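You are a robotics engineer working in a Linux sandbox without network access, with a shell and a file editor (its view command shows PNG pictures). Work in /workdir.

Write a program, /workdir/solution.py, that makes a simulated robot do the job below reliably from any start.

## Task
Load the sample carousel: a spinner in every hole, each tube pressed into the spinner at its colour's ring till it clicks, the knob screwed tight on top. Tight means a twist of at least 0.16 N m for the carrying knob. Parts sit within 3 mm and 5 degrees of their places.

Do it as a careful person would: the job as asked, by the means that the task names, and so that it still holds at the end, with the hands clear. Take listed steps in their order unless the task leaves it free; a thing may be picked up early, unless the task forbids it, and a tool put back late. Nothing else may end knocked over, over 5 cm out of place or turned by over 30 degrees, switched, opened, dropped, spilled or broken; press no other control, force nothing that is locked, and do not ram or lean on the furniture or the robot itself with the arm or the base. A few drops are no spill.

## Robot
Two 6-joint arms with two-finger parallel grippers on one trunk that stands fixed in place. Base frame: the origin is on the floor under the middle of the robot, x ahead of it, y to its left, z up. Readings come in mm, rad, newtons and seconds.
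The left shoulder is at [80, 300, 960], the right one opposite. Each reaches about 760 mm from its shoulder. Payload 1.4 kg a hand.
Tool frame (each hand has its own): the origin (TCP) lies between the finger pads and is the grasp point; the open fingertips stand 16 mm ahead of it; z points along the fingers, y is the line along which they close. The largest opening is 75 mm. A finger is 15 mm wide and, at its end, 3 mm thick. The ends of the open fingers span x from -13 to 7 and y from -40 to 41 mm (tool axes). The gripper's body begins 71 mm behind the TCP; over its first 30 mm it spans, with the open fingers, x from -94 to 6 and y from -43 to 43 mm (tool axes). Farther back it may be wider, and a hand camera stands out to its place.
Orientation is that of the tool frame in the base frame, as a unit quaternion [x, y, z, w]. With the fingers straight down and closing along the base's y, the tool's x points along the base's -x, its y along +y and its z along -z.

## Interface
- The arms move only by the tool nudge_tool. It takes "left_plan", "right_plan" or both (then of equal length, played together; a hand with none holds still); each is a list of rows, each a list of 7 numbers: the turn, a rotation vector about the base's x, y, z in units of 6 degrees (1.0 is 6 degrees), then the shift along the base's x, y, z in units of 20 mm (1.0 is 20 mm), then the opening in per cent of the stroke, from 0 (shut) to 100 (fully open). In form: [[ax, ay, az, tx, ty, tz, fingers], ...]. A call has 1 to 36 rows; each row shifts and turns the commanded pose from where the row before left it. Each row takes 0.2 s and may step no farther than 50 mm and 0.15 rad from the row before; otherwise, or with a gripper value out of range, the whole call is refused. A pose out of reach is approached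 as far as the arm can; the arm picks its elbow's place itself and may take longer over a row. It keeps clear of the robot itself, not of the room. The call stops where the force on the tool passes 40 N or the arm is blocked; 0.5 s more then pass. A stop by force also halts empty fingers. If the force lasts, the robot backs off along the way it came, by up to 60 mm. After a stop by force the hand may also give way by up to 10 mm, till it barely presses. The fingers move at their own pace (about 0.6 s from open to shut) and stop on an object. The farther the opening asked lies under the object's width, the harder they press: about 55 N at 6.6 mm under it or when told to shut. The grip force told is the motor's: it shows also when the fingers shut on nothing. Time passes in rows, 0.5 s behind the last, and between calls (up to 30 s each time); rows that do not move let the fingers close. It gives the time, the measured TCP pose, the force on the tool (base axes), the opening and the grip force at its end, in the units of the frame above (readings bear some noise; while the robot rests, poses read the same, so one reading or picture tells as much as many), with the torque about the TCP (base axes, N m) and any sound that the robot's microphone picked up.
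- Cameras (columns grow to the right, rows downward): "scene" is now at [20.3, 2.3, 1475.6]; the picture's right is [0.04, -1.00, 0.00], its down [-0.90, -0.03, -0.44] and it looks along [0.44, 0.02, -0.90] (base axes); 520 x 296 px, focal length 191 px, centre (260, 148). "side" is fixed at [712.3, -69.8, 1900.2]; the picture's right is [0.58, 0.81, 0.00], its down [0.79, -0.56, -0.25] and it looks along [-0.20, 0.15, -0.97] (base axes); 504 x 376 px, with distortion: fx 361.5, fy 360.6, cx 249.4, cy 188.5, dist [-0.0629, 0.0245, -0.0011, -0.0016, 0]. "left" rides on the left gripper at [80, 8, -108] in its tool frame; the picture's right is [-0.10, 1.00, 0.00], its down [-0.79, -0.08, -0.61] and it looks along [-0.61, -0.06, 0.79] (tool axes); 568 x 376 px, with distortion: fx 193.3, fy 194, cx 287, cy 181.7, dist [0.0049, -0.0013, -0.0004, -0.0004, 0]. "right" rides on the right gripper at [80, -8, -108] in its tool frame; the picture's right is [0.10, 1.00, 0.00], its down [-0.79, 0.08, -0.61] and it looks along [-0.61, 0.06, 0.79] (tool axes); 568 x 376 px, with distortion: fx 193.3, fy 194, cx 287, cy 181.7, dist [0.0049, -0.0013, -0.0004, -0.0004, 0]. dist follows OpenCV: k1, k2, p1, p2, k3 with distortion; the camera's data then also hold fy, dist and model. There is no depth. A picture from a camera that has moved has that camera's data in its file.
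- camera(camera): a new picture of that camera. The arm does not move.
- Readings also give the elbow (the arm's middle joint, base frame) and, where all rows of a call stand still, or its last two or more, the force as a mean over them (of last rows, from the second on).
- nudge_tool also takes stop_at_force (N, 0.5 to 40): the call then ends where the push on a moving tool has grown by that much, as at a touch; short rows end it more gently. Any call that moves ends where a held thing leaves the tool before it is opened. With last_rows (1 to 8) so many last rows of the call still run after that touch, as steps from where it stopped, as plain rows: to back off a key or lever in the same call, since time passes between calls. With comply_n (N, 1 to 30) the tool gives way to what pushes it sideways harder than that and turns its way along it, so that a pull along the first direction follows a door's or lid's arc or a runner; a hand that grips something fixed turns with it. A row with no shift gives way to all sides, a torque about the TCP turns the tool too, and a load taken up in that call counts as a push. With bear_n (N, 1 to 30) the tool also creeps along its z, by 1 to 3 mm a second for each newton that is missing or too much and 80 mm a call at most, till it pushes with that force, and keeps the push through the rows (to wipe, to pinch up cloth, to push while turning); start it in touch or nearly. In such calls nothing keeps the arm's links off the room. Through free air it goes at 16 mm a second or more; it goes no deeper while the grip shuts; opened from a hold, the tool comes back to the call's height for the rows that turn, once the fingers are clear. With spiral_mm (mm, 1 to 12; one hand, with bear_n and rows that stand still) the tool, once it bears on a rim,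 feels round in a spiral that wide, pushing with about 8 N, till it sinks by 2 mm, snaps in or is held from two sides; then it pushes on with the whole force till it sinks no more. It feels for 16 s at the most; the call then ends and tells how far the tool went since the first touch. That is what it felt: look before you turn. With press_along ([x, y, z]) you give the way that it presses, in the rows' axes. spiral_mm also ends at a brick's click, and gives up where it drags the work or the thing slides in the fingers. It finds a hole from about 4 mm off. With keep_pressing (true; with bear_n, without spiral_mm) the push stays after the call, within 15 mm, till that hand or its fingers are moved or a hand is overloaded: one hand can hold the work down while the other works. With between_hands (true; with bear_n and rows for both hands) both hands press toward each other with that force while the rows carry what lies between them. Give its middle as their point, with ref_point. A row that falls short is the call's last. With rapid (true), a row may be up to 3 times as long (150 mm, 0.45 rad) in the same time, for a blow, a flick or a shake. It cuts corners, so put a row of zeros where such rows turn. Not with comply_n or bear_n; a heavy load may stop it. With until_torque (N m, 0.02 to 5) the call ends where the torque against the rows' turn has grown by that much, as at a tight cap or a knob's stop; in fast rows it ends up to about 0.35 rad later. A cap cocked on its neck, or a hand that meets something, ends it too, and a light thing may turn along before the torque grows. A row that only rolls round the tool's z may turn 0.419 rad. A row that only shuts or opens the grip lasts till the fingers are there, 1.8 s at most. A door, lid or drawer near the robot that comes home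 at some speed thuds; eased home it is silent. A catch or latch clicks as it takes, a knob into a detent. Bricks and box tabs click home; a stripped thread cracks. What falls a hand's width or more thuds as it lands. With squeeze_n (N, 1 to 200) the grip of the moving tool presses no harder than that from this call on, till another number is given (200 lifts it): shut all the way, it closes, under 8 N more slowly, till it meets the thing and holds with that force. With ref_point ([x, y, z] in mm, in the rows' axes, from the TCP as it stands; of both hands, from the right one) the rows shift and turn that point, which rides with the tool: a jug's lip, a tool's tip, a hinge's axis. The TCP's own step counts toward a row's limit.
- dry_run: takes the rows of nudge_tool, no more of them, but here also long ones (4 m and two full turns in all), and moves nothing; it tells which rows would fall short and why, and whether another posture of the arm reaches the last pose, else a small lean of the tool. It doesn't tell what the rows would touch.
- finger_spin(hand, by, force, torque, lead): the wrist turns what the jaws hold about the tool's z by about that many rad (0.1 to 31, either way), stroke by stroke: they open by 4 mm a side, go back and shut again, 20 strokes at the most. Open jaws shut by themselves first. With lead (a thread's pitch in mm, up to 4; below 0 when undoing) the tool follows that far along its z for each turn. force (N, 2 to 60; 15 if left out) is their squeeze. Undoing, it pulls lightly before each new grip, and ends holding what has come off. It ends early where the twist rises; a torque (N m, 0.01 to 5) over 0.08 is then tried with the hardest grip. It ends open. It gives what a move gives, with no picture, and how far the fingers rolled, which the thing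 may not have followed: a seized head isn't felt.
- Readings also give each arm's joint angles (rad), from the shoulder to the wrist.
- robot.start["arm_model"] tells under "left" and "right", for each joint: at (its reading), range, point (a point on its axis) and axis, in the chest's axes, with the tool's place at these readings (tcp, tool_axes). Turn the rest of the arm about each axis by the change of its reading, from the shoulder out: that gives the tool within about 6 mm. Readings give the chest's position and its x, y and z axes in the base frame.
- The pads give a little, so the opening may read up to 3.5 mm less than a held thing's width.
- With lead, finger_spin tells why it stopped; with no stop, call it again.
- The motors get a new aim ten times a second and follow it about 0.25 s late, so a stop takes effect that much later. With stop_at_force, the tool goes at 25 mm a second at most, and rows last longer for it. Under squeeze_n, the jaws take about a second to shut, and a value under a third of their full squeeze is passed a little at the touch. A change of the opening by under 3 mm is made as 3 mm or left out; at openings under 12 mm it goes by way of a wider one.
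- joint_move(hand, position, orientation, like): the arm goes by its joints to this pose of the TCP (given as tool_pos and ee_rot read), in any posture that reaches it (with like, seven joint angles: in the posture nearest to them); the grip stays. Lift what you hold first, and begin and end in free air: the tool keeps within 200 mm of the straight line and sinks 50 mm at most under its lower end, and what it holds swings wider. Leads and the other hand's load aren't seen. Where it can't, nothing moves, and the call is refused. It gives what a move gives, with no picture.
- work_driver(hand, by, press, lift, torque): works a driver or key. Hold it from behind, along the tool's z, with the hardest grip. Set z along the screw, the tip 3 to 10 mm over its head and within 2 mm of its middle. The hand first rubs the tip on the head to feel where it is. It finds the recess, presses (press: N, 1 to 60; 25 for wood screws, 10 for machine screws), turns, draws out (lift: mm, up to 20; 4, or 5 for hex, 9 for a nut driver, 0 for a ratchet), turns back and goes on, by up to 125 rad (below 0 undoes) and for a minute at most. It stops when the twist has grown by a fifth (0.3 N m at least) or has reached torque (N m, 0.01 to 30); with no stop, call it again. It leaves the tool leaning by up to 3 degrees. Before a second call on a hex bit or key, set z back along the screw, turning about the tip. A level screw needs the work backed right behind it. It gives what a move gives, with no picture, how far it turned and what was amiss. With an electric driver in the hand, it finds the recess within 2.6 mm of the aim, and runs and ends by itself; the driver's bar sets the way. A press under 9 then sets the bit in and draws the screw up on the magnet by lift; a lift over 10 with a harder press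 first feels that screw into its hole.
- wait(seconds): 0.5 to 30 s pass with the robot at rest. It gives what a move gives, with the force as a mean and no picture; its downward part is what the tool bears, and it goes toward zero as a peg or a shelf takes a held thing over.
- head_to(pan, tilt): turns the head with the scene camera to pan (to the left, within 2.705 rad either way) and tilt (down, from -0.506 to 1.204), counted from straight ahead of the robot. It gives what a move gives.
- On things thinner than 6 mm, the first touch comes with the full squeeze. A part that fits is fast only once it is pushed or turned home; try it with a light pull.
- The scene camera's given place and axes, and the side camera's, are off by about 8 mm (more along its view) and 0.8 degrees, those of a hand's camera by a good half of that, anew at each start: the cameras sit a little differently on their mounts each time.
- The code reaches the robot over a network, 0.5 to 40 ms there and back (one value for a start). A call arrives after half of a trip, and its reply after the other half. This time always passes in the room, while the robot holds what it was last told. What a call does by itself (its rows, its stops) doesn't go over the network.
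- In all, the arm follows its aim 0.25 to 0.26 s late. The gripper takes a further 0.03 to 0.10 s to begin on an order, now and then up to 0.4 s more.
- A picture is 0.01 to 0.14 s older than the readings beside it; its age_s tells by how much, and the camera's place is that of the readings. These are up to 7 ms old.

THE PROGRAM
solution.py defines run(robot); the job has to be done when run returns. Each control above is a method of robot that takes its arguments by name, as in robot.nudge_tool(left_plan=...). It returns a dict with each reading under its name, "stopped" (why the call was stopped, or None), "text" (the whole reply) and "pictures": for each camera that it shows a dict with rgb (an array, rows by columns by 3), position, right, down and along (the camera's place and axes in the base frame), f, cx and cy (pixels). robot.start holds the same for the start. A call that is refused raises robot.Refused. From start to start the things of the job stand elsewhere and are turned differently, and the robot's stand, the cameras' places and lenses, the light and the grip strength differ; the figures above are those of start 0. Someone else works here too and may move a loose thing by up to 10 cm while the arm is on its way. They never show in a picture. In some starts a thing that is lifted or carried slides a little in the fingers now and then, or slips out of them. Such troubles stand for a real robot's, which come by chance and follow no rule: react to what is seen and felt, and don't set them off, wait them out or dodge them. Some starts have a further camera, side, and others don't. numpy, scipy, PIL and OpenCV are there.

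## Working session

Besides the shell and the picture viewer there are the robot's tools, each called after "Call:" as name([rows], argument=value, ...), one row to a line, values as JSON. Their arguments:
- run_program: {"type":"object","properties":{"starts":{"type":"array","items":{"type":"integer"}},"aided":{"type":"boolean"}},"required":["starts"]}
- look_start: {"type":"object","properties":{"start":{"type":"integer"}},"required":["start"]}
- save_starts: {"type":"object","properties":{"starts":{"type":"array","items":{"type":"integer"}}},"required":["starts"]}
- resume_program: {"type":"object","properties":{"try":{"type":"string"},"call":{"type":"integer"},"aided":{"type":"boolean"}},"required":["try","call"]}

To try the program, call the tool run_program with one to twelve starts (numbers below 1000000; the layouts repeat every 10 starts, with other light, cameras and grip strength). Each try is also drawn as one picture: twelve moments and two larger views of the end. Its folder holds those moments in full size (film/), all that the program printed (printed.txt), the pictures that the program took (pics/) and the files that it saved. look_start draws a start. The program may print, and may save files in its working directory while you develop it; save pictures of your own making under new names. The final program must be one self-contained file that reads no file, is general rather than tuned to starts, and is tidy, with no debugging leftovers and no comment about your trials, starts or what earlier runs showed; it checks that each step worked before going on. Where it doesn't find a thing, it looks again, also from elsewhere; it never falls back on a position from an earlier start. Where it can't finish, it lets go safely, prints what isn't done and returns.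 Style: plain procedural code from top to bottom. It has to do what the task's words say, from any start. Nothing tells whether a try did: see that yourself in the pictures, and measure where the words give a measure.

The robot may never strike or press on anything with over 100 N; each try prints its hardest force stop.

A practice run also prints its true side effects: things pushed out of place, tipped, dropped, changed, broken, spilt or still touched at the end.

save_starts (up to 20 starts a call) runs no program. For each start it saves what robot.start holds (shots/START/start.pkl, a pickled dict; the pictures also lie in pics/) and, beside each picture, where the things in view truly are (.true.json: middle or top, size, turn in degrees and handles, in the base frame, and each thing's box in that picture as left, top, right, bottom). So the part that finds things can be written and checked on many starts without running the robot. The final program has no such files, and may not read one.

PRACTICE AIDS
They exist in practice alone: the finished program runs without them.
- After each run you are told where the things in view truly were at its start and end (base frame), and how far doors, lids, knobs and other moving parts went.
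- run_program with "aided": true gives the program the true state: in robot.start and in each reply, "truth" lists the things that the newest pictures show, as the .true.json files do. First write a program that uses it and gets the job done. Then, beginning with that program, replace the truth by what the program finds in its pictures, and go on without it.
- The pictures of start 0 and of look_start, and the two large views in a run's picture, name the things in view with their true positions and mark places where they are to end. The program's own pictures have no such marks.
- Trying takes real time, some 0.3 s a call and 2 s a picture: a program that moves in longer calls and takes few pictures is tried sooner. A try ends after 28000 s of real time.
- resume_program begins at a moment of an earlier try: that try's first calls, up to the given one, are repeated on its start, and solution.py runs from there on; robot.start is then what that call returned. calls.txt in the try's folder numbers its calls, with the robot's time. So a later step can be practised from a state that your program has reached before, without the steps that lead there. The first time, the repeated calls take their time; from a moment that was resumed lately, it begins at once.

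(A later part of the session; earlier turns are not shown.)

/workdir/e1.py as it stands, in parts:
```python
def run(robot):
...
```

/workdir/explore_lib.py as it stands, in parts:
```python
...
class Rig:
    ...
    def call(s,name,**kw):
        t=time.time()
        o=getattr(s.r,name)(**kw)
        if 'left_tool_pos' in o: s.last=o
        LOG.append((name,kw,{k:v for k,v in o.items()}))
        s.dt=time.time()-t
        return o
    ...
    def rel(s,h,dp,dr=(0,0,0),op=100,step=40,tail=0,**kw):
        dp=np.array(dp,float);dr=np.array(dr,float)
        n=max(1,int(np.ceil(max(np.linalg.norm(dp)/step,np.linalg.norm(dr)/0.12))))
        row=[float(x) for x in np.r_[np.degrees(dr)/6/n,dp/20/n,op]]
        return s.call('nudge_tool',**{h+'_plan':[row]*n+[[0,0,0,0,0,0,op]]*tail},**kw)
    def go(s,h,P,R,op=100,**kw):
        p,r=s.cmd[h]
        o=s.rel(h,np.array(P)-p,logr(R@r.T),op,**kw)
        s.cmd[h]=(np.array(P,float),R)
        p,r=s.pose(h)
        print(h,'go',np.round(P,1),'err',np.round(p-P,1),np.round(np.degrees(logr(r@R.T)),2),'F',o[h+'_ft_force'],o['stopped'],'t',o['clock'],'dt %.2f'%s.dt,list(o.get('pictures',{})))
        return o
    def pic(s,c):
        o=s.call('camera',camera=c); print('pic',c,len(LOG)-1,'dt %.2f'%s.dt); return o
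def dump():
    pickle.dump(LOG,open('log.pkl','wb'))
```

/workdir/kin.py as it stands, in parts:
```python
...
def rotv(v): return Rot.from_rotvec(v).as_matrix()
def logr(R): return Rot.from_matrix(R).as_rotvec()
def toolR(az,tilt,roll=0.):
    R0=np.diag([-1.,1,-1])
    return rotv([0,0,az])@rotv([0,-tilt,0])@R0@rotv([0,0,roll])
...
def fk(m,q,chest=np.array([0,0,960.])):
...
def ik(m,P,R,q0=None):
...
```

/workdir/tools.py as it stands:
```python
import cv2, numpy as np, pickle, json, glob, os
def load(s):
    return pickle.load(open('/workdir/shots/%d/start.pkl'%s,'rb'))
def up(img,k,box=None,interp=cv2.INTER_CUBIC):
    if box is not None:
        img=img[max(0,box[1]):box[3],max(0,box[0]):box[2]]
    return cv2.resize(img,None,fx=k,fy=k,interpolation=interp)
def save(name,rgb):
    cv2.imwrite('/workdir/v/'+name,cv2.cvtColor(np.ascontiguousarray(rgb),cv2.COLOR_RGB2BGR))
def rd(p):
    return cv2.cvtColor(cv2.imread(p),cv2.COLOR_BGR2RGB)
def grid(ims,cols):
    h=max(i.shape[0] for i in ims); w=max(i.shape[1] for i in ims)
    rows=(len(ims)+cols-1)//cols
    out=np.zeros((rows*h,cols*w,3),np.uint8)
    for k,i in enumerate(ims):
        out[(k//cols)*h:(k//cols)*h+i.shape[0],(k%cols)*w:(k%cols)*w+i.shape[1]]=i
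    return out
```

```bash
cd /workdir; ls runs/003_start0 runs/003_start0/*/ | head -70 | tr '\n' ' '; head -c 2600 runs/003_start0/printed.txt; head -5 runs/003_start0/calls.txt | cut -c1-300
```

```text
runs/003_start0: calls.txt film film.png log.pkl pics printed.txt solution.py  runs/003_start0/film/: 00_0s.png 01_6s.png 02_6s.png 03_11s.png 04_11s.png 05_18s.png 06_18s.png 07_24s.png 08_24s.png 09_24s.png 10_24s.png 11_24s.png  runs/003_start0/pics/: 000_left.json 000_left.png 000_right.json 000_right.png 000_scene.json 000_scene.png 000_side.json 000_side.png 002_left.json 002_left.png 004_right.json 004_right.png 006_right.json 006_right.png 008_right.json 008_right.png 012_left.json 012_left.png 014_left.json 014_left.png 016_left.json 016_left.png 018_left.json 018_left.png 022_left.json 022_left.png 024_left.json 024_left.png 026_left.json 026_left.png 030_right.json 030_right.png 032_right.json 032_right.png 036_scene.json 036_scene.png /workdir/runs/003_start0 ['Refused', 'start']
left go [ 400  300 1000] err [ 3.3  0.6 -6.4] [ 0.25  0.66 -0.77] F [0.0, -0.2, -1.1] None t 1.2 dt 1.08 []
clock: 1.2
left_tool_pos: [403.3, 300.6, 993.6]
left_ee_rot: [0.007, 0.986, 0.001, 0.168]
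left_ft_force: [0.0, -0.2, -1.1]
left_wrist_torque: [0.01, -0.05, -0.02]
left_opening: 75.0
left_grip_force: 0.0
left_joint angles: [0.0, 0.126, 0.0, 1.634, 1.044, 1.569, -0.016]
left_elbow: [112.9, 300.0, 1222.0]
right_tool_pos: [306.9, -300.8, 882.2]
right_ee_rot: [-0.011, 1.0, -0.009, 0.006]
right_ft_force: [0.2, -0.3, 0.3]
right_wrist_torque: [0.01, 0.02, 0.0]
right_opening: 75.0
right_grip_force: 0.1
right_joint angles: [0.01, 0.136, 0.0, 2.077, 0.916, 1.587, -0.012]
right_elbow: [116.0, -298.9, 1221.8]
left joints allow a turn about the tool's z of: [2.094, -2.094]
chest position: [0.0, -0.2, 959.9]
chest axes: [[1.0, 0.0, 0.0], [0.0, 1.0, 0.0], [0.0, 0.0, 1.0]]
head pan, tilt: [0.037, 1.119]
['stopped', 'text', 'clock', 'left_tool_pos', 'left_ee_rot', 'left_ft_force', 'left_wrist_torque', 'left_opening', 'left_grip_force', 'left_joint angles', 'left_elbow', 'right_tool_pos', 'right_ee_rot', 'right_ft_force', 'right_wrist_torque', 'right_opening', 'right_grip_force', 'right_joint angles', 'right_elbow', "left joints allow a turn about the tool's z of", 'chest position', 'chest axes', 'head pan, tilt', 'truth', 'pictures']
pic left 2 dt 1.26
taken
['stopped', 'text', 'taken', 'truth', 'pictures']
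right go [ 290 -300 1000] err [ 5.4 -0.6 -3.8] [-0.95 -0.51  0.76] F [-0.8, 0.8, -1.7] None t 2.3 dt 1.32 []
pic right 4 dt 1.11
right go [ 360 -240 1010] err [-7.8 -5.3 -3.4] [-0.62  1.69 -1.56] F [-2.4, -1.3, -1.3] None t 3.5 dt 1.06 []
pic right 6 dt 1.08
right go [ 340 -240  900] err [-16.1  -6.  -14.9] [-1.85  6.39 -0.84] F [2.3, 0.9, -0.1] None t 4.7 dt 0.97 []
pic right 8 dt 1.13
right go [ 300 -240 1000] err [12.1  3.6  1.2] [ 0.61 -2.04  0.7 ] F [0.6, -0.6, -1.6] None t 5.8 dt 1.01 []
left go [ 470   80 1000] err [ 5.9 -3.8  4.1] [-1.63 -2.15  0.78] F [-4.2, 1.6, -2.3] None t 7.5 dt 2.13 []
pic left 11 dt 1.37
left go [500  65 990] err [-10.3   5.7   0.4] [0.81 2.11 0.55] F [-4.1, 2.7, -2.5] None t 8.3 dt 0.53 []
pic left 13 dt 0.89
left go [440 100 980] err [ -9.8   2.2 -10.9] [2.04 4.53 0.42] F [1.2, -1.4, 0.4] None t 9.4 dt 0.79 []
pic left 15 dt 1.25
left go [440 100 900] err [-12.1   3.2  -6.9] [1.96 4.34 0.52] F [-1.8, -0.7, 1.2] None t 10.4 dt 0.70 []
pic left 17 dt 1.08
left go [440 100 980] err [ 14.8 -10.9   3.8] [-2.31 -3.6   0.48] F [0.1, -0.9, -0.7] None t 11.3 dt 1.07 []
left go [ 600  330 1000]1 1.2 s nudge_tool
2 1.2 s camera
3 2.3 s nudge_tool
4 2.3 s camera
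5 3.5 s nudge_tool
```

```bash
cd /workdir; python3 -c "
from tools import *
fs=sorted(glob.glob('runs/003_start0/pics/0*.png'))[4:]
ims=[]
for f in fs[:12]:
    i=np.ascontiguousarray(rd(f)[::-1,::-1]); cv2.putText(i,f[-13:],(5,20),0,0.6,(255,255,0),2); ims.append(i)
save('a.png',grid(ims,3))
"
```

```text
(no output)
```

View /workdir/v/a.png

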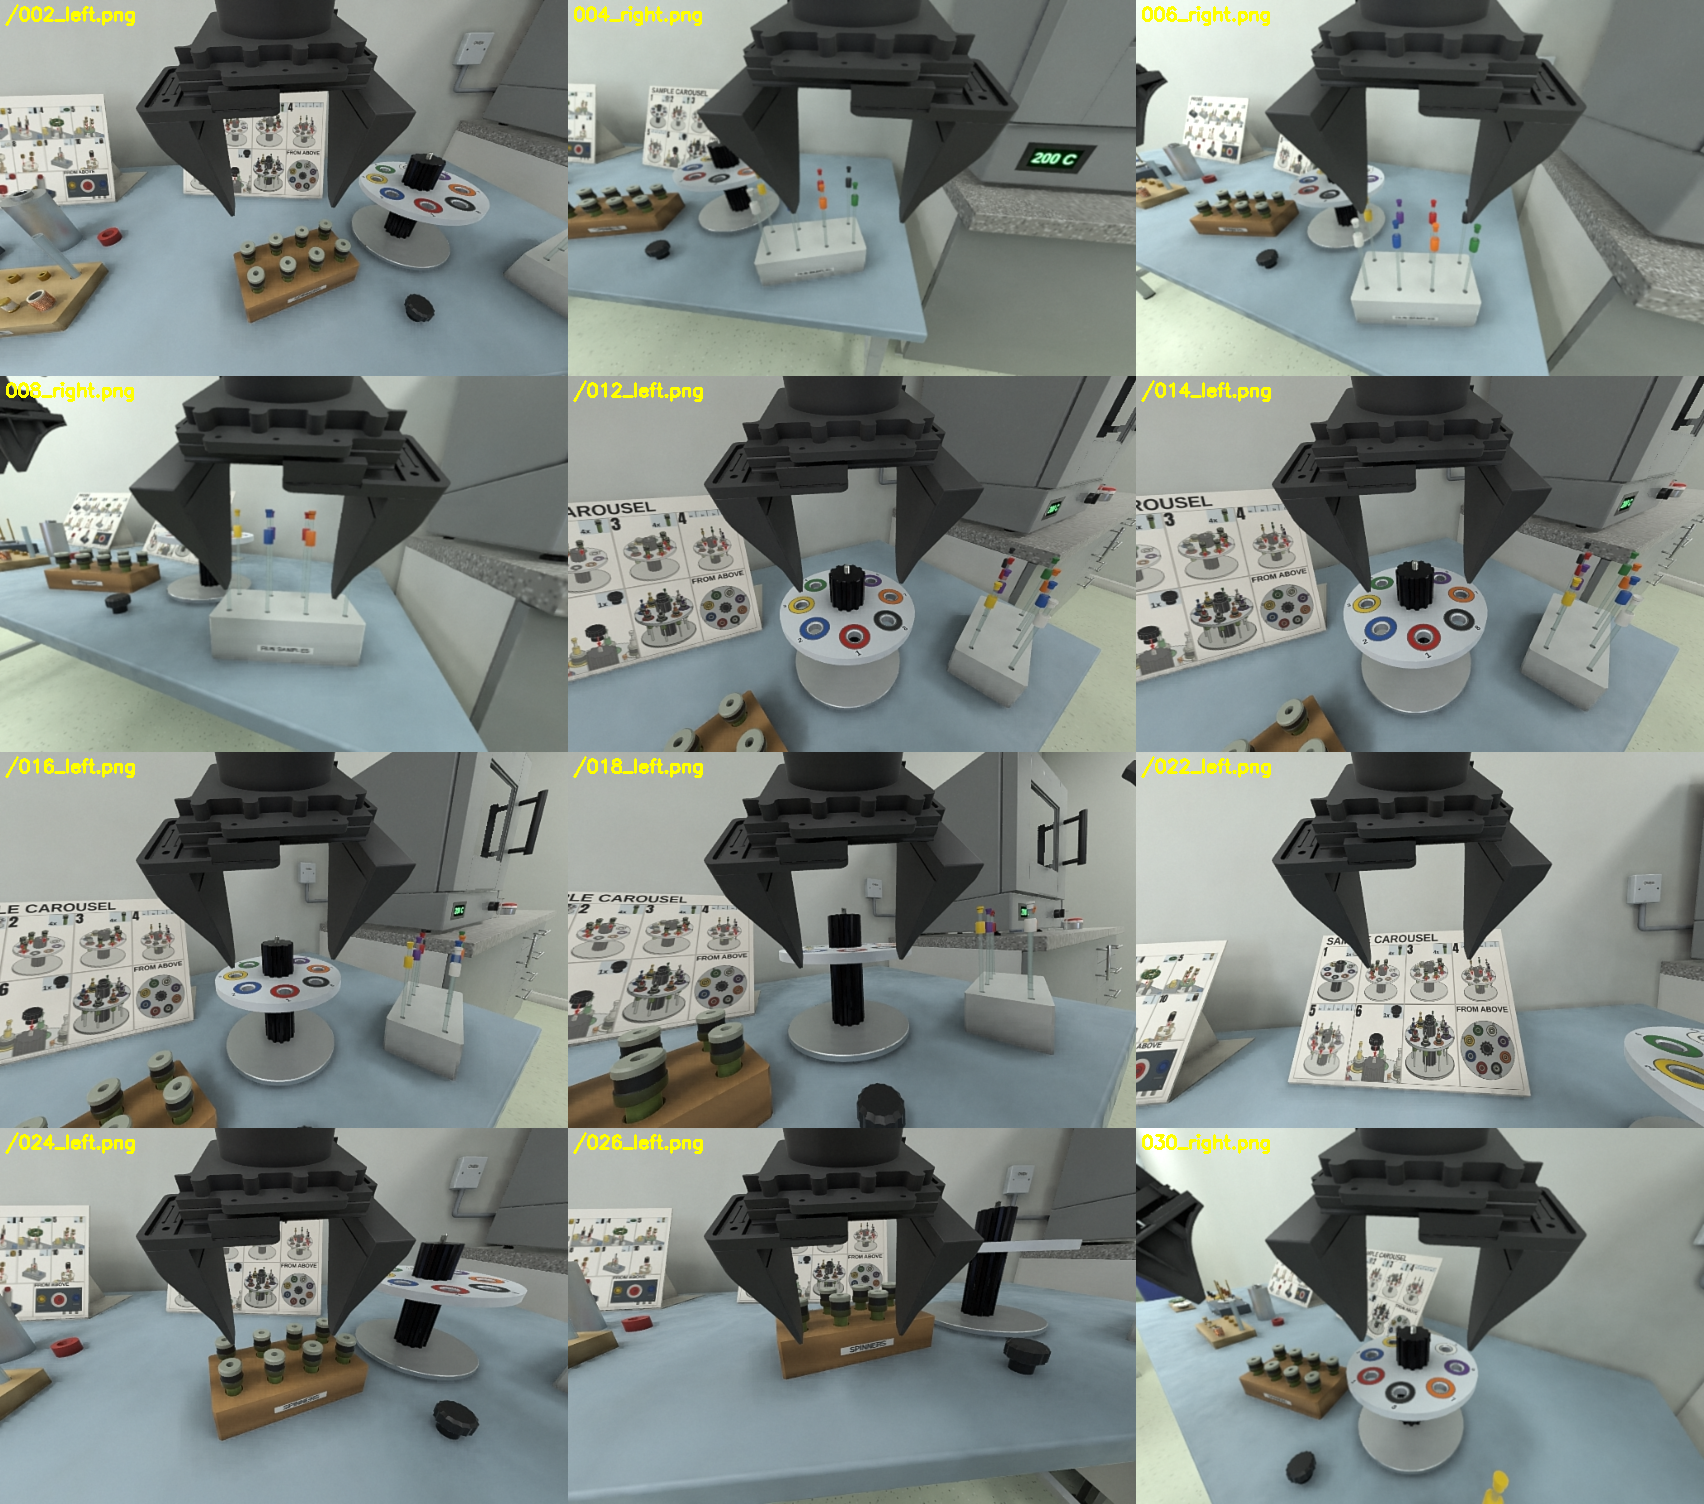

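```bash
cd /workdir; python3 -c "
from tools import *
def R(n): return np.ascontiguousarray(rd('runs/003_start0/pics/'+n+'.png')[::-1,::-1])
save('a.png',grid([up(R('016_left'),4,(0,160,200,310)),up(R('014_left'),5,(200,170,360,290)),up(R('018_left'),4,(0,226,200,376)),up(R('008_right'),4,(190,120,390,270))],2))
"
```

```text
(no output)
```

View /workdir/v/a.png

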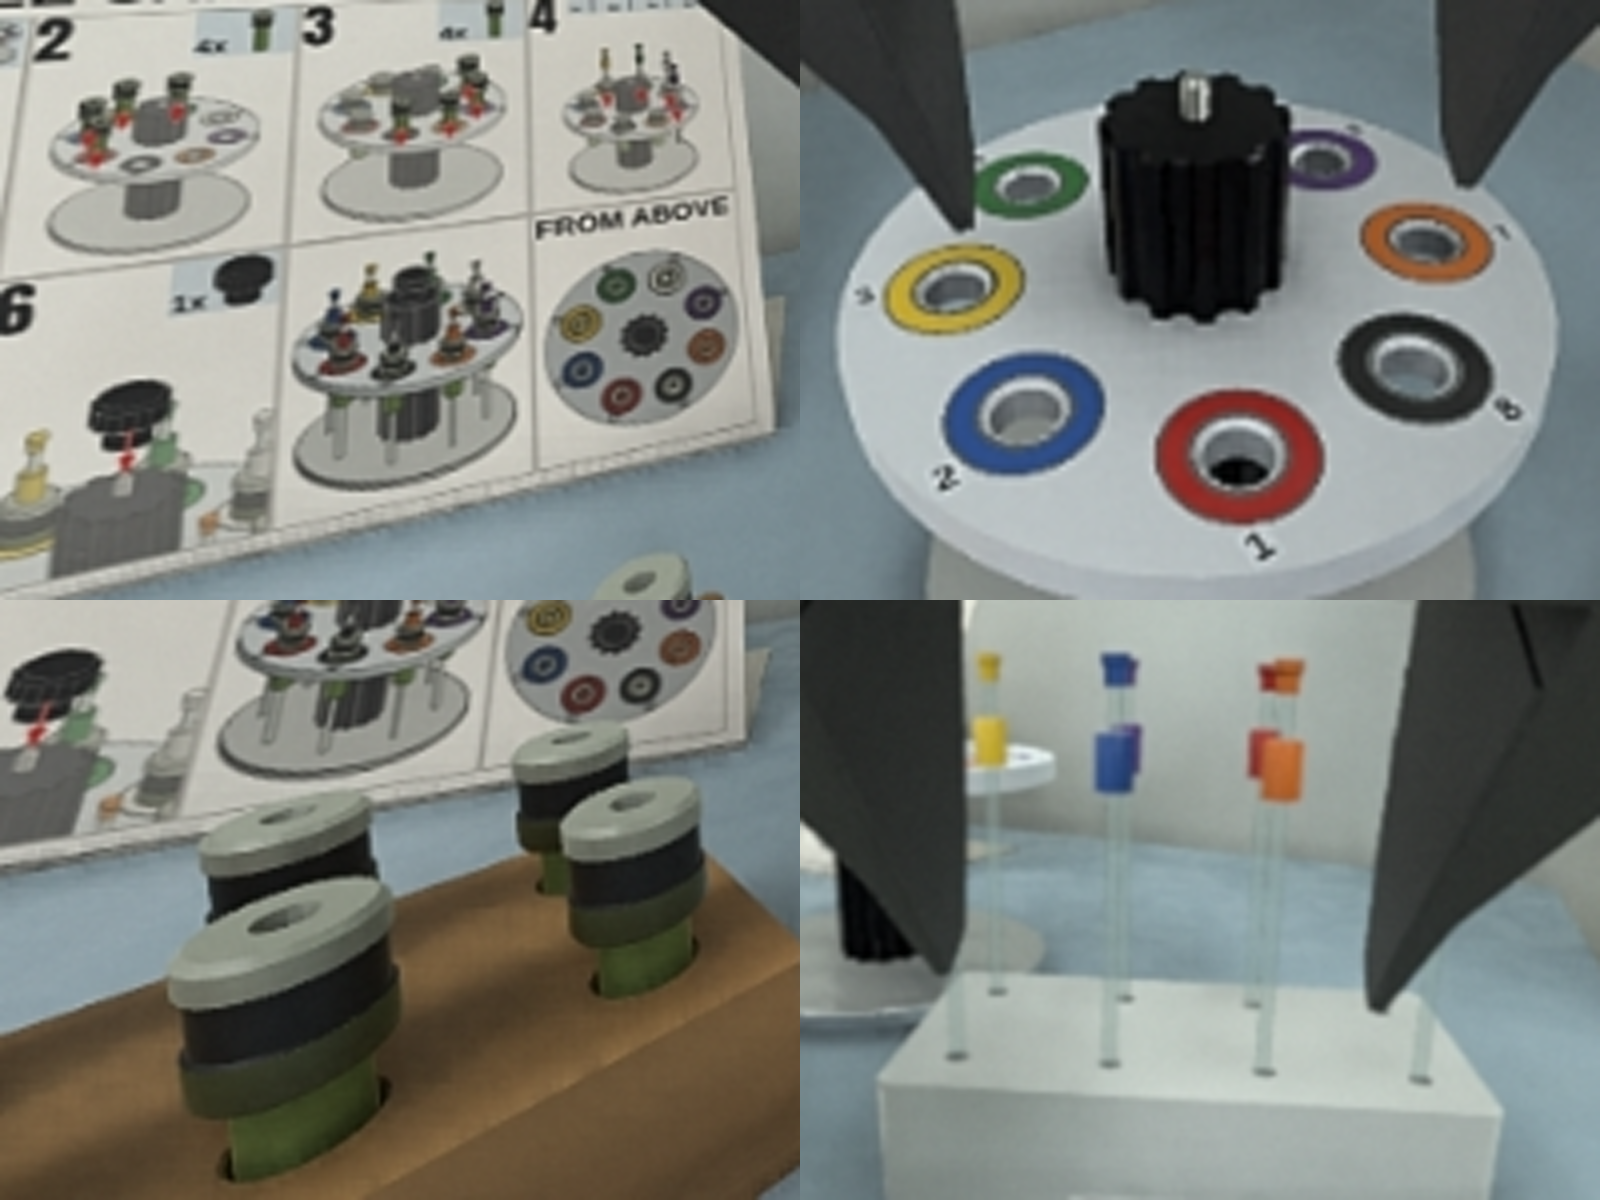

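```bash
cd /workdir; cat > an1.py <<'EOF'
from kin import *; from tools import *
import sys
np.set_printoptions(precision=2,suppress=True,linewidth=200)
L=pickle.load(open(sys.argv[1]+'/log.pkl','rb'))
st=L[0][2]
cmd={h:[np.array(st[h+'_tool_pos']),Rot.from_quat(st[h+'_ee_rot']).as_matrix()] for h in('left','right')}
qp={h:np.array(st[h+'_joint angles'])[J] for h in cmd}
for i,(n,kw,o) in enumerate(L):
    if n!='nudge_tool':continue
    for h in cmd:
        if h+'_plan' not in kw: continue
        for r in kw[h+'_plan']:
            cmd[h][0]=cmd[h][0]+20*np.array(r[3:6]);cmd[h][1]=rotv(np.radians(6*np.array(r[:3])))@cmd[h][1]
        m=st['arm_model'][h];q=np.array(o[h+'_joint angles'])[J]
        qc,e=ik(m,*cmd[h],q)
        p,R,ax,pt=fk(m,q)
        Jm=np.vstack([np.cross(ax,p-pt).T/1000,ax.T])
        tau=Jm.T@np.r_[o[h+'_ft_force'],o[h+'_wrist_torque']]
        print(i,h[0],'dq',np.degrees(q-qp[h]).round(0),'cmd-q',np.degrees(qc-q),'tau',tau,'fk',(p-o[h+'_tool_pos']).round(1),np.degrees(logr(R@Rot.from_quat(o[h+'_ee_rot']).as_matrix().T)).round(1))
        qp[h]=q
EOF
python3 an1.py runs/003_start0
```

```text
1 l dq [  0. -19.  -0.   1.   0.   0.] cmd-q [-0.   -1.22 -0.01  0.58  0.11  0.91] tau [ 0.09  0.31  0.27 -0.01 -0.03 -0.01] fk [-0.1 -0.2 -0.1] [-0.  -0.  -0.1]
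3 r dq [  0. -25.  -4.   9.  -0.   0.] cmd-q [-0.58 -0.63 -0.47  1.59 -0.82  0.51] tau [ 0.23  0.32  0.65  0.24 -0.11 -0.01] fk [-0.   0.2  0.2] [0. 0. 0.]
5 r dq [ 10.  11. -11.  -3.  -2.  -2.] cmd-q [ 0.47  0.39 -0.65 -1.38 -0.66 -0.8 ] tau [-0.3   0.32  1.04  0.77  0.16  0.02] fk [0.1 0.  0.4] [ 0.  -0.1  0.1]
7 r dq [  0. -15.  45. -45.  -1.   0.] cmd-q [-0.06 -2.02  1.12 -5.72 -1.07 -0.14] tau [ 0.12 -0.12 -0.71 -0.47 -0.04 -0.02] fk [-0.1  0.1  0.1] [-0.1 -0.   0.1]
9 r dq [  3. -16. -15.  22.   0.   1.] cmd-q [ 0.1  -1.22 -0.46  3.82  0.65  0.55] tau [-0.15  0.36  0.52  0.1   0.12 -0.08] fk [0.1 0.4 0.2] [-0.1 -0.   0.1]
10 l dq [ 28.  30. -43.  10.   0.   2.] cmd-q [ 0.04  1.23 -1.65  3.03  0.18 -0.88] tau [ 0.23  0.81  1.39  1.15 -0.03  0.05] fk [-0.2 -0.3 -0.3] [-0.   0.1  0. ]
12 l dq [-0.  4. -3. -1.  0. -1.] cmd-q [ 0.1   0.78 -0.77 -2.23  0.15 -0.47] tau [-0.25  1.1   1.66  1.38  0.06  0.02] fk [-0.2 -0.1 -0.2] [-0.1  0.  -0.1]
14 l dq [  0. -34.  59. -42.   0.   0.] cmd-q [-0.38 -1.66  1.92 -5.06 -0.34 -0.79] tau [ 0.24 -0.05 -0.49 -0.32 -0.08  0.06] fk [0.3 0.1 0.4] [-0.  -0.2  0. ]
16 l dq [  0.   0.  24. -35.   0.   0.] cmd-q [-0.52  0.42  1.29 -6.37 -0.56 -0.76] tau [ 0.56 -0.35  0.02  0.09 -0.23  0.13] fk [-0.1  0.1 -0.1] [-0.  -0.1 -0.1]
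18 l dq [ -0.  -1. -22.  24.  -0.   0.] cmd-q [-0.38 -1.14 -0.37  5.71 -0.34 -0.79] tau [ 0.3   0.27  0.12 -0.03 -0.12  0.08] fk [ 0.3  0.1 -0.2] [ 0.   0.1 -0.1]
19 l dq [-32.  22. -35.  15.  -3.  -3.] cmd-q [-0.17  1.94 -2.47  2.9  -0.16 -0.39] tau [-0.22  0.52  1.29  0.95  0.07 -0.03] fk [ 0.  -0.3 -0.1] [-0.  -0.1 -0. ]
21 l dq [  7. -21.  45.  -4.   3.   4.] cmd-q [ 0.42 -1.76  1.1  -2.27  1.12  0.97] tau [-0.02 -0.02 -0.52 -0.37 -0.   -0.04] fk [0.3 0.2 0.4] [-0.  -0.1  0.1]
23 l dq [  1.  -2.  24. -30.   1.   0.] cmd-q [ 0.27 -0.03  0.85 -6.27  0.97  0.76] tau [-0.33 -0.31 -0.45 -0.18  0.16 -0.08] fk [-0.3 -0.2 -0.3] [-0.  0.  0.]
25 l dq [  0. -16. -26.  34.   0.   0.] cmd-q [ 0.27 -0.9  -1.1   3.59  0.68  0.7 ] tau [ 0.04  0.47  0.58  0.17 -0.03 -0.06] fk [-0.1 -0.1 -0.4] [-0.  0. -0.]
26 r dq [ 18.  64. -69.  23.   3.   4.] cmd-q [ 0.49  1.55 -1.33  3.47 -0.55 -0.45] tau [-0.06  0.8   1.36  0.98  0.03  0.01] fk [ 0.1  0.2 -0.1] [ 0.1 -0.  -0. ]
28 r dq [  0. -16.  47. -46.   0.   0.] cmd-q [ 0.42 -2.04  0.93 -4.67 -0.11 -0.69] tau [-0.28 -0.13 -0.99 -0.67  0.08 -0.01] fk [-0.4 -0.1  0.2] [ 0.1  0.  -0. ]
30 r dq [-18. -48.  20.  24.  -2.  -2.] cmd-q [-0.42 -0.82  1.55  2.79 -1.19 -1.06] tau [ 0.38 -0.55 -0.82 -0.31 -0.24  0.1 ] fk [0.1 0.4 0. ] [-0.  0. -0.]
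```

```bash
cd /workdir
cat > ba0.py <<'EOF'
from kin import *; from tools import *
from scipy.optimize import least_squares
np.set_printoptions(precision=2,suppress=True,linewidth=200)
L=pickle.load(open('runs/003_start0/log.pkl','rb'))
pics=[(i,c,p) for i,(n,kw,o) in enumerate(L) for c,p in o.get('pictures',{}).items()]
def proj(p,X):
    R=np.array([p['right'],p['down'],p['along']]);c=(np.atleast_2d(X)-p['position'])@R.T
    return np.c_[p['f']*c[:,0]/c[:,2]+p['cx'],p.get('fy',p['f'])*c[:,1]/c[:,2]+p['cy']]
T=json.load(open('shots/0/pics/000_side.true.json'))['things']
ims=[]
for i,c,p in pics:
    if i not in (2,6,13,15,22,27):continue
    im=up(p['rgb'],2).copy()
    for t in T:
        X=np.array(t['centre']);X[2]=t['foot_top_z'][1]
        u=proj(p,X)[0];cv2.circle(im,tuple((u*2+0.5).astype(int)),3,(255,0,255),-1)
    ims.append(np.ascontiguousarray(im[::-1,::-1][250:700,250:1100]))
save('a.png',grid(ims,2))
EOF
python3 ba0.py
```

```text
(no output)
```

View /workdir/v/a.png

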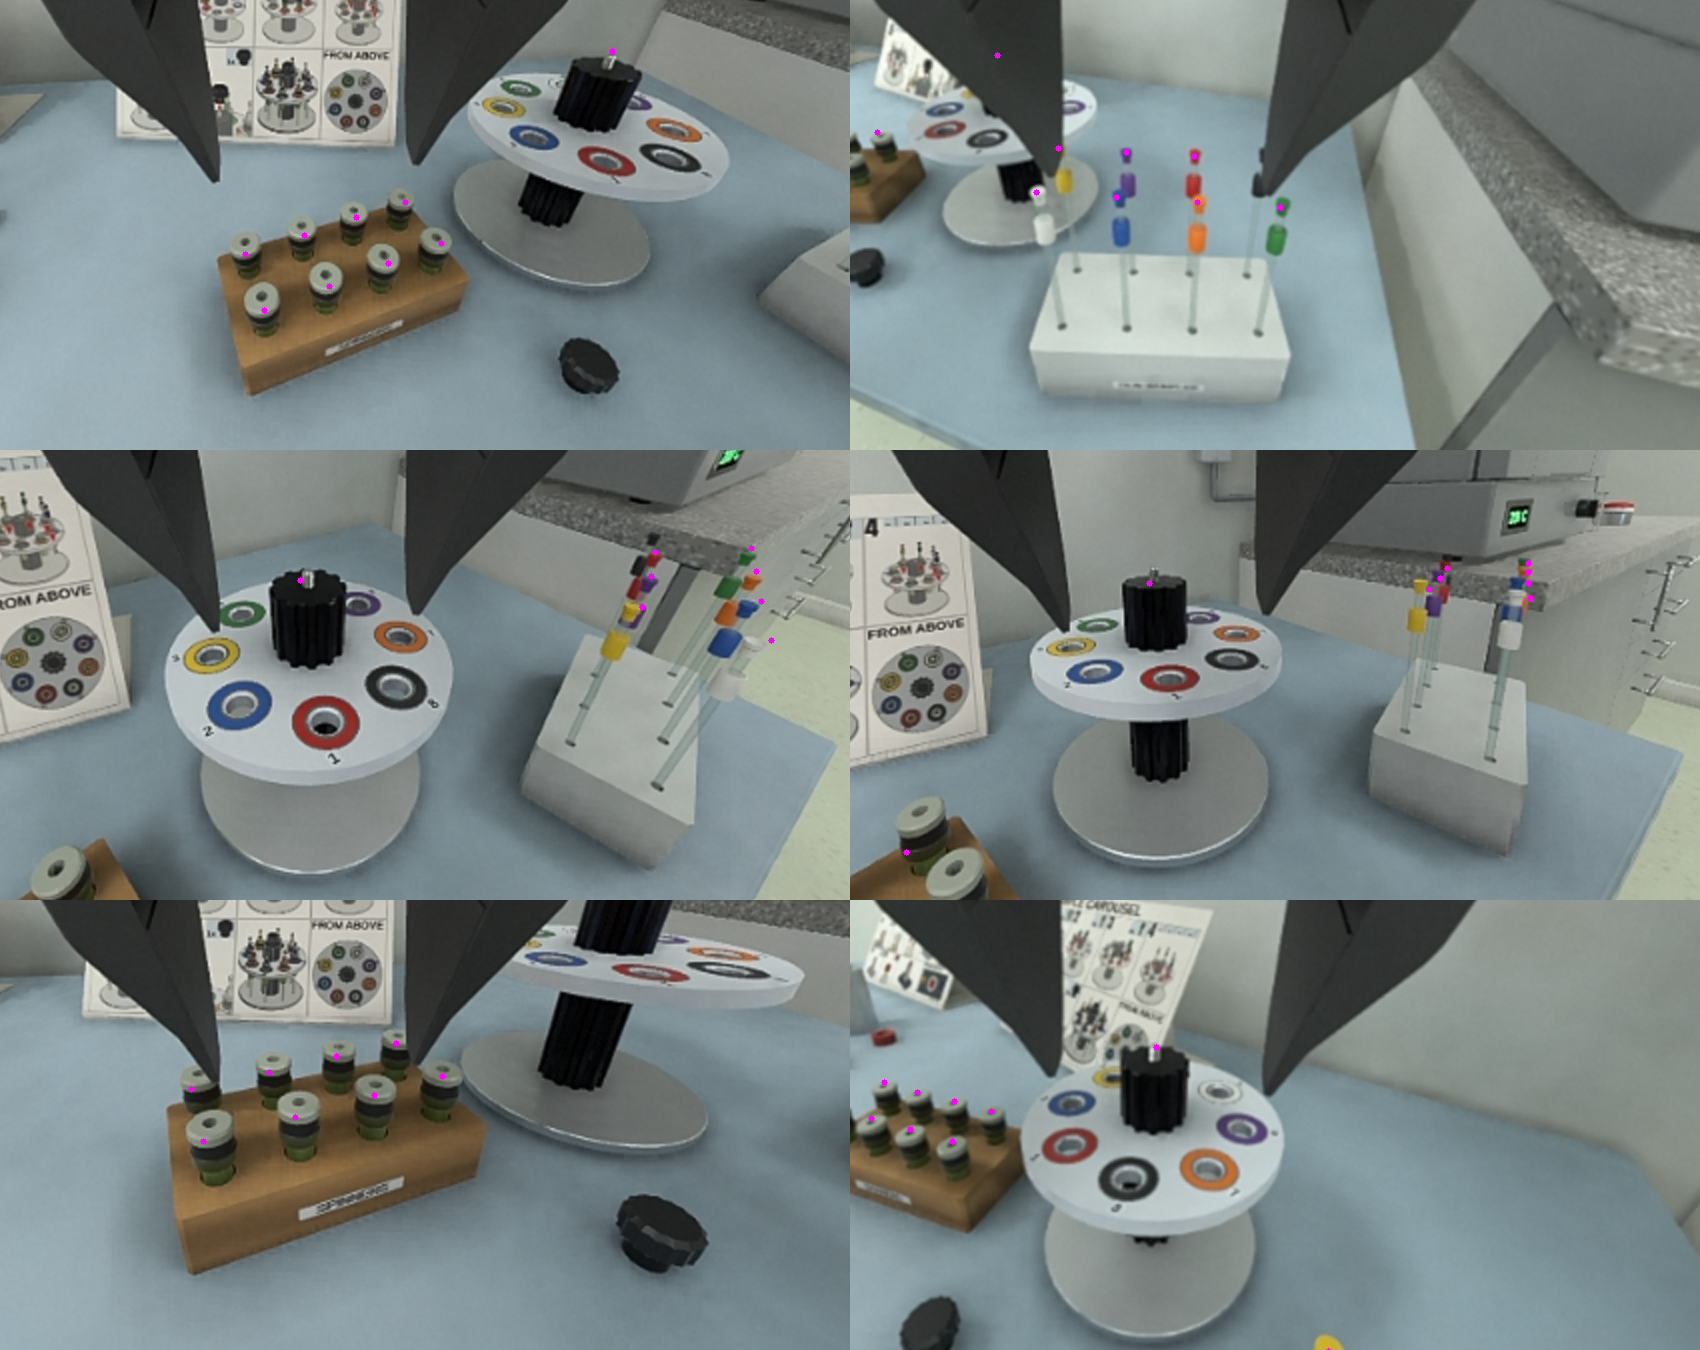

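```bash
cd /workdir; cat > ba1.py <<'EOF'
from kin import *; from tools import *
from scipy.optimize import least_squares
np.set_printoptions(precision=2,suppress=True,linewidth=200)
L=pickle.load(open('runs/003_start0/log.pkl','rb'))
P={i:p for i,(n,kw,o) in enumerate(L) for c,p in o.get('pictures',{}).items()}
def uv(m):
    X2=m[0]%850+250;Y2=m[1]%450+250
    return [(1135-X2-.5)/2,(751-Y2-.5)/2]
SP=[(457,334),(470,286),(484,238),(498,190),(509,349),(522,300),(536,252),(549,204)]
TB=dict(white=(400,-153),blue=(414,-200),orange=(427,-248),green=(441,-296),yellow=(451,-137),purple=(464,-185),red=(479,-233),black=(492,-281))
C=['red','blue','yellow','green','white','purple','orange','black']
A={2:dict(s0=(261,297),s1=(326,275),s2=(383,258),s3=(435,240),s4=(245,243),s5=(301,228),s6=(353,213),s7=(400,199),red=(607,161),blue=(534,138),yellow=(503,107),green=(520,88),black=(670,158),orange=(674,130),stud=(612,57)),
13:dict(red=(326,722),blue=(239,704),yellow=(211,657),green=(240,614),purple=(357,604),orange=(399,637),black=(396,688),stud=(308,571),h_yellow=(571,742),h_purple=(594,675),h_white=(658,786),h_blue=(664,740),h_orange=(669,704),h_green=(673,674)),
6:dict(h_white=(1062,326),h_blue=(1127,328),h_orange=(1192,330),h_green=(1258,332),h_yellow=(1077,270),h_purple=(1133,272),h_red=(1189,273),h_black=(1246,275),red=(944,130),black=(988,138)),
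15:dict(red=(1169,679),blue=(1095,672),yellow=(1070,647),green=(1097,625),orange=(1236,634),black=(1231,659),stud=(1156,570),h_yellow=(1406,731),h_white=(1491,759),s7=(921,808),s3=(955,862)),
22:dict(s0=(211,1120),s1=(299,1100),s2=(375,1084),s3=(441,1070),s5=(273,1060),s6=(339,1049),red=(649,972),blue=(557,958),black=(728,969),orange=(722,953)),
27:dict(red=(1069,1145),blue=(1071,1103),black=(1128,1178),orange=(1209,1169),purple=(1242,1129),white=(1218,1091),stud=(1154,1047),s7=(993,1116),s3=(954,1147))}
def pt(k,g):
    if k=='stud':return [583,21,938]
    if k[0]=='s':return [*SP[int(k[1])],820]
    if k[:2]=='h_':return [*TB[k[2:]],g[3]]
    a=g[2]-C.index(k)*np.pi/4
    return [583+g[0]*np.cos(a),21+g[0]*np.sin(a),g[1]]
def res(x):
    r=[]
    for n,(i,a) in enumerate(A.items()):
        p=P[i];d=x[6+6*n:12+6*n]
        R=np.array([p['right'],p['down'],p['along']])@rotv(d[:3]).T
        c=(np.array([pt(k,x) for k in a])-p['position']-d[3:])@R.T
        f=x[4+(i in (6,27))]
        u=np.c_[f*p['f']*c[:,0]/c[:,2]+p['cx'],f*p['fy']*c[:,1]/c[:,2]+p['cy']]
        r+=list((u-np.array([uv(m) for m in a.values()])).ravel())
    return np.array(r)
x=np.r_[52,875,np.radians(157),790,1,1,np.zeros(6*len(A))]
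s=least_squares(res,x,loss='soft_l1',f_scale=.5)
print(s.x[:6],np.degrees(s.x[2]),np.std(s.fun),np.abs(s.fun).max())
for n,i in enumerate(A): 
    d=s.x[6+6*n:12+6*n];print(i,np.degrees(d[:3]),d[3:])
pickle.dump({i:s.x[6+6*n:12+6*n] for n,i in enumerate(A)},open('ba1.pkl','wb'))
EOF
python3 ba1.py
```

```text
[ 72.17 875.91   2.74 804.75   1.02   0.96] 157.193335594249 1.4111058998772557 15.53562154783313
2 [-1.43  0.77  1.11] [-10.97   1.41   6.91]
13 [-1.13  1.44  0.93] [-8.15 11.24  5.38]
6 [ 0.81  1.28 -1.  ] [13.9   9.4  -2.32]
15 [-0.83  2.02  1.56] [-16.37   7.38   1.15]
22 [-1.53  0.08  1.53] [-15.15   1.85   0.28]
27 [1.84 0.08 0.33] [ 13.64   1.56 -10.72]
```

```bash
cd /workdir; cat >> ba1.py <<'EOF'
k=0
for i,a in A.items():
    for n in a:
        if np.abs(s.fun[k:k+2]).max()>.8: print(i,n,s.fun[k:k+2])
        k+=2
EOF
sed -i 's/,s7=(921,808),s3=(955,862)/,s7=(921,808)/' ba1.py; python3 ba1.py
```

```text
[ 72.07 875.97   2.74 805.19   1.     0.96] 157.25190680259624 1.4122217002084059 15.441459937237056
2 [-1.27  0.89  1.28] [-7.   -0.12  5.43]
13 [-1.15  1.45  1.06] [-5.31  8.98  3.34]
6 [ 0.73  1.35 -1.02] [14.03  9.77 -1.43]
15 [-0.75  2.2   1.67] [-12.15   4.26   1.11]
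22 [-1.43  0.14  1.74] [-12.28   0.69  -0.67]
27 [1.85 0.1  0.4 ] [ 13.95   1.33 -10.75]
2 s1 [ 0.61 -1.07]
13 h_purple [  3.95 -15.44]
13 h_white [0.05 0.9 ]
15 stud [1.03 0.16]
22 s5 [-0.86  0.17]
```

```bash
cd /workdir; sed -i 's/h_purple=(594,675),h_white=(658,786)/h_white=(658,786)/' ba1.py; cat >> ba1.py <<'EOF'
def cam(i):
    n=list(A).index(i);p=P[i];d=s.x[6+6*n:12+6*n];f=s.x[4+(i in (6,27))]
    return np.array([p['right'],p['down'],p['along']])@rotv(d[:3]).T,p['position']+d[3:],f*p['f'],f*p['fy'],p
def warp(i,O,U,V,w,h,k=4,tick=10):
    R,Cc,fx,fy,p=cam(i)
    a,b=np.meshgrid(np.arange(w*k)/k,np.arange(h*k)/k)
    X=np.array(O)+a[...,None]*np.array(U)+b[...,None]*np.array(V)
    c=(X-Cc)@R.T
    im=cv2.remap(p['rgb'],(fx*c[...,0]/c[...,2]+p['cx']).astype('f4'),(fy*c[...,1]/c[...,2]+p['cy']).astype('f4'),cv2.INTER_CUBIC)
    for t in range(0,w,tick):
        for u in range(0,h,tick): cv2.circle(im,(t*k,u*k),1,(255,0,255),-1)
    return im
def side(i,X,z1,w,h,k):
    R,Cc,*_=cam(i);d=np.array(X)-Cc[:2];d/=np.linalg.norm(d);U=np.array([d[1],-d[0],0])
    return warp(i,np.r_[X,z1]-U*w/2,U,[0,0,-1],w,h,k)
a=warp(13,[583+110,21+110,876],[0,-1,0],[-1,0,0],220,220)
b=side(15,[583,21],950,220,220,4)
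c=side(22,[457,334],840,60,60,7);d=side(15,TB['yellow'],940,60,140,6)
save('a.png',np.hstack([a,b]));save('b.png',grid([c,d],2))
EOF
python3 ba1.py
```

```text
[ 72.09 875.96   2.74 804.88   1.     0.96] 157.23510902432326 0.36853605809965234 1.077085279392989
2 [-1.26  0.9   1.29] [-6.48 -0.24  5.16]
13 [-1.2   1.36  1.03] [-5.2   8.97  2.69]
6 [ 0.8   1.3  -1.02] [13.85  9.48 -2.02]
15 [-0.72  2.15  1.66] [-11.81   4.03   0.8 ]
22 [-1.42  0.15  1.76] [-11.88   0.6   -0.83]
27 [1.85 0.1  0.38] [ 13.93   1.41 -10.75]
2 s1 [ 0.61 -1.08]
15 stud [1.06 0.17]
22 s5 [-0.88  0.18]
```

View /workdir/v/a.png

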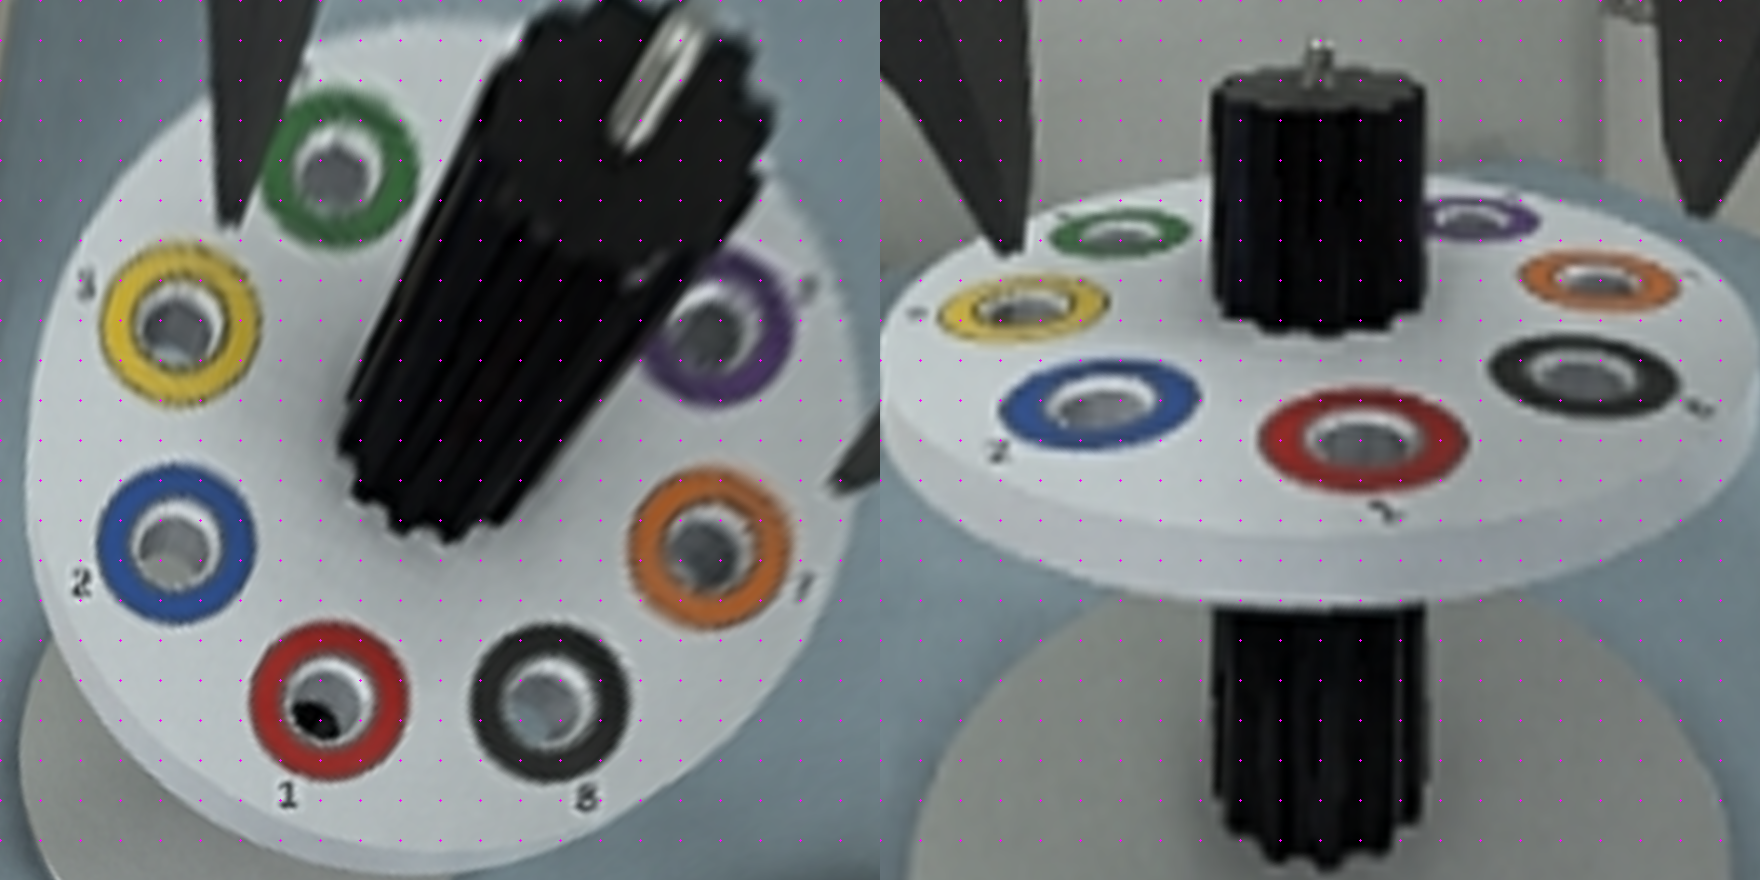

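```bash
cd /workdir; cat > e2.py <<'EOF'
def run(robot):
    g=Rig(robot); rad=np.radians
    m=robot.start['arm_model']['left']
    def qn(): return np.array(g.last['left_joint angles'])[J]
    try:
        g.go('left',[400,300,1000],toolR(0,rad(20)))
        g.go('left',[490,75,990],toolR(rad(-28),rad(35)),tail=3);g.pic('left')
        qc,_=ik(m,*g.cmd['left'],qn())
        for w in (0.5,1,2):
            g.call('wait',seconds=w); print(np.degrees(qc-qn()).round(2))
        for j,steps in ((3,[2,2,2,2,2,-2,-2,-2,-2,-2,-2,-2,-2,2,2,2]),(1,[1,1,1,-1,-1,-1,-1,-1,-1,1,1,1]),(2,[1,1,1,-1,-1,-1,-1,-1,-1,1,1,1]),(0,[.5,.5,1,-.5,-.5,-1,-1,1]),(4,[1,1,2,-1,-1,-2,-2,2]),(5,[1,1,2,-1,-1,-2,-2,2])):
            for s in steps:
                qc[j]+=rad(s);p,R,_,_=fk(m,qc);p0,R0=g.cmd['left']
                o=g.rel('left',p-p0,logr(R@R0.T),tail=2);g.cmd['left']=(p,R)
                print(j,s,'cmd-q',np.degrees(qc-qn()).round(2),'q',np.degrees(qn()).round(2),o['left_ft_force'],o['left_wrist_torque'])
                g.call('camera',camera='left')
        for op in (100,66,33,0):
            g.rel('left',[0,0,0],op=op,tail=3);g.pic('left');print(g.last['left_opening'])
    finally:
        dump()
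EOF
cat kin.py explore_lib.py e2.py > solution.py
```

```text
(no output)
```

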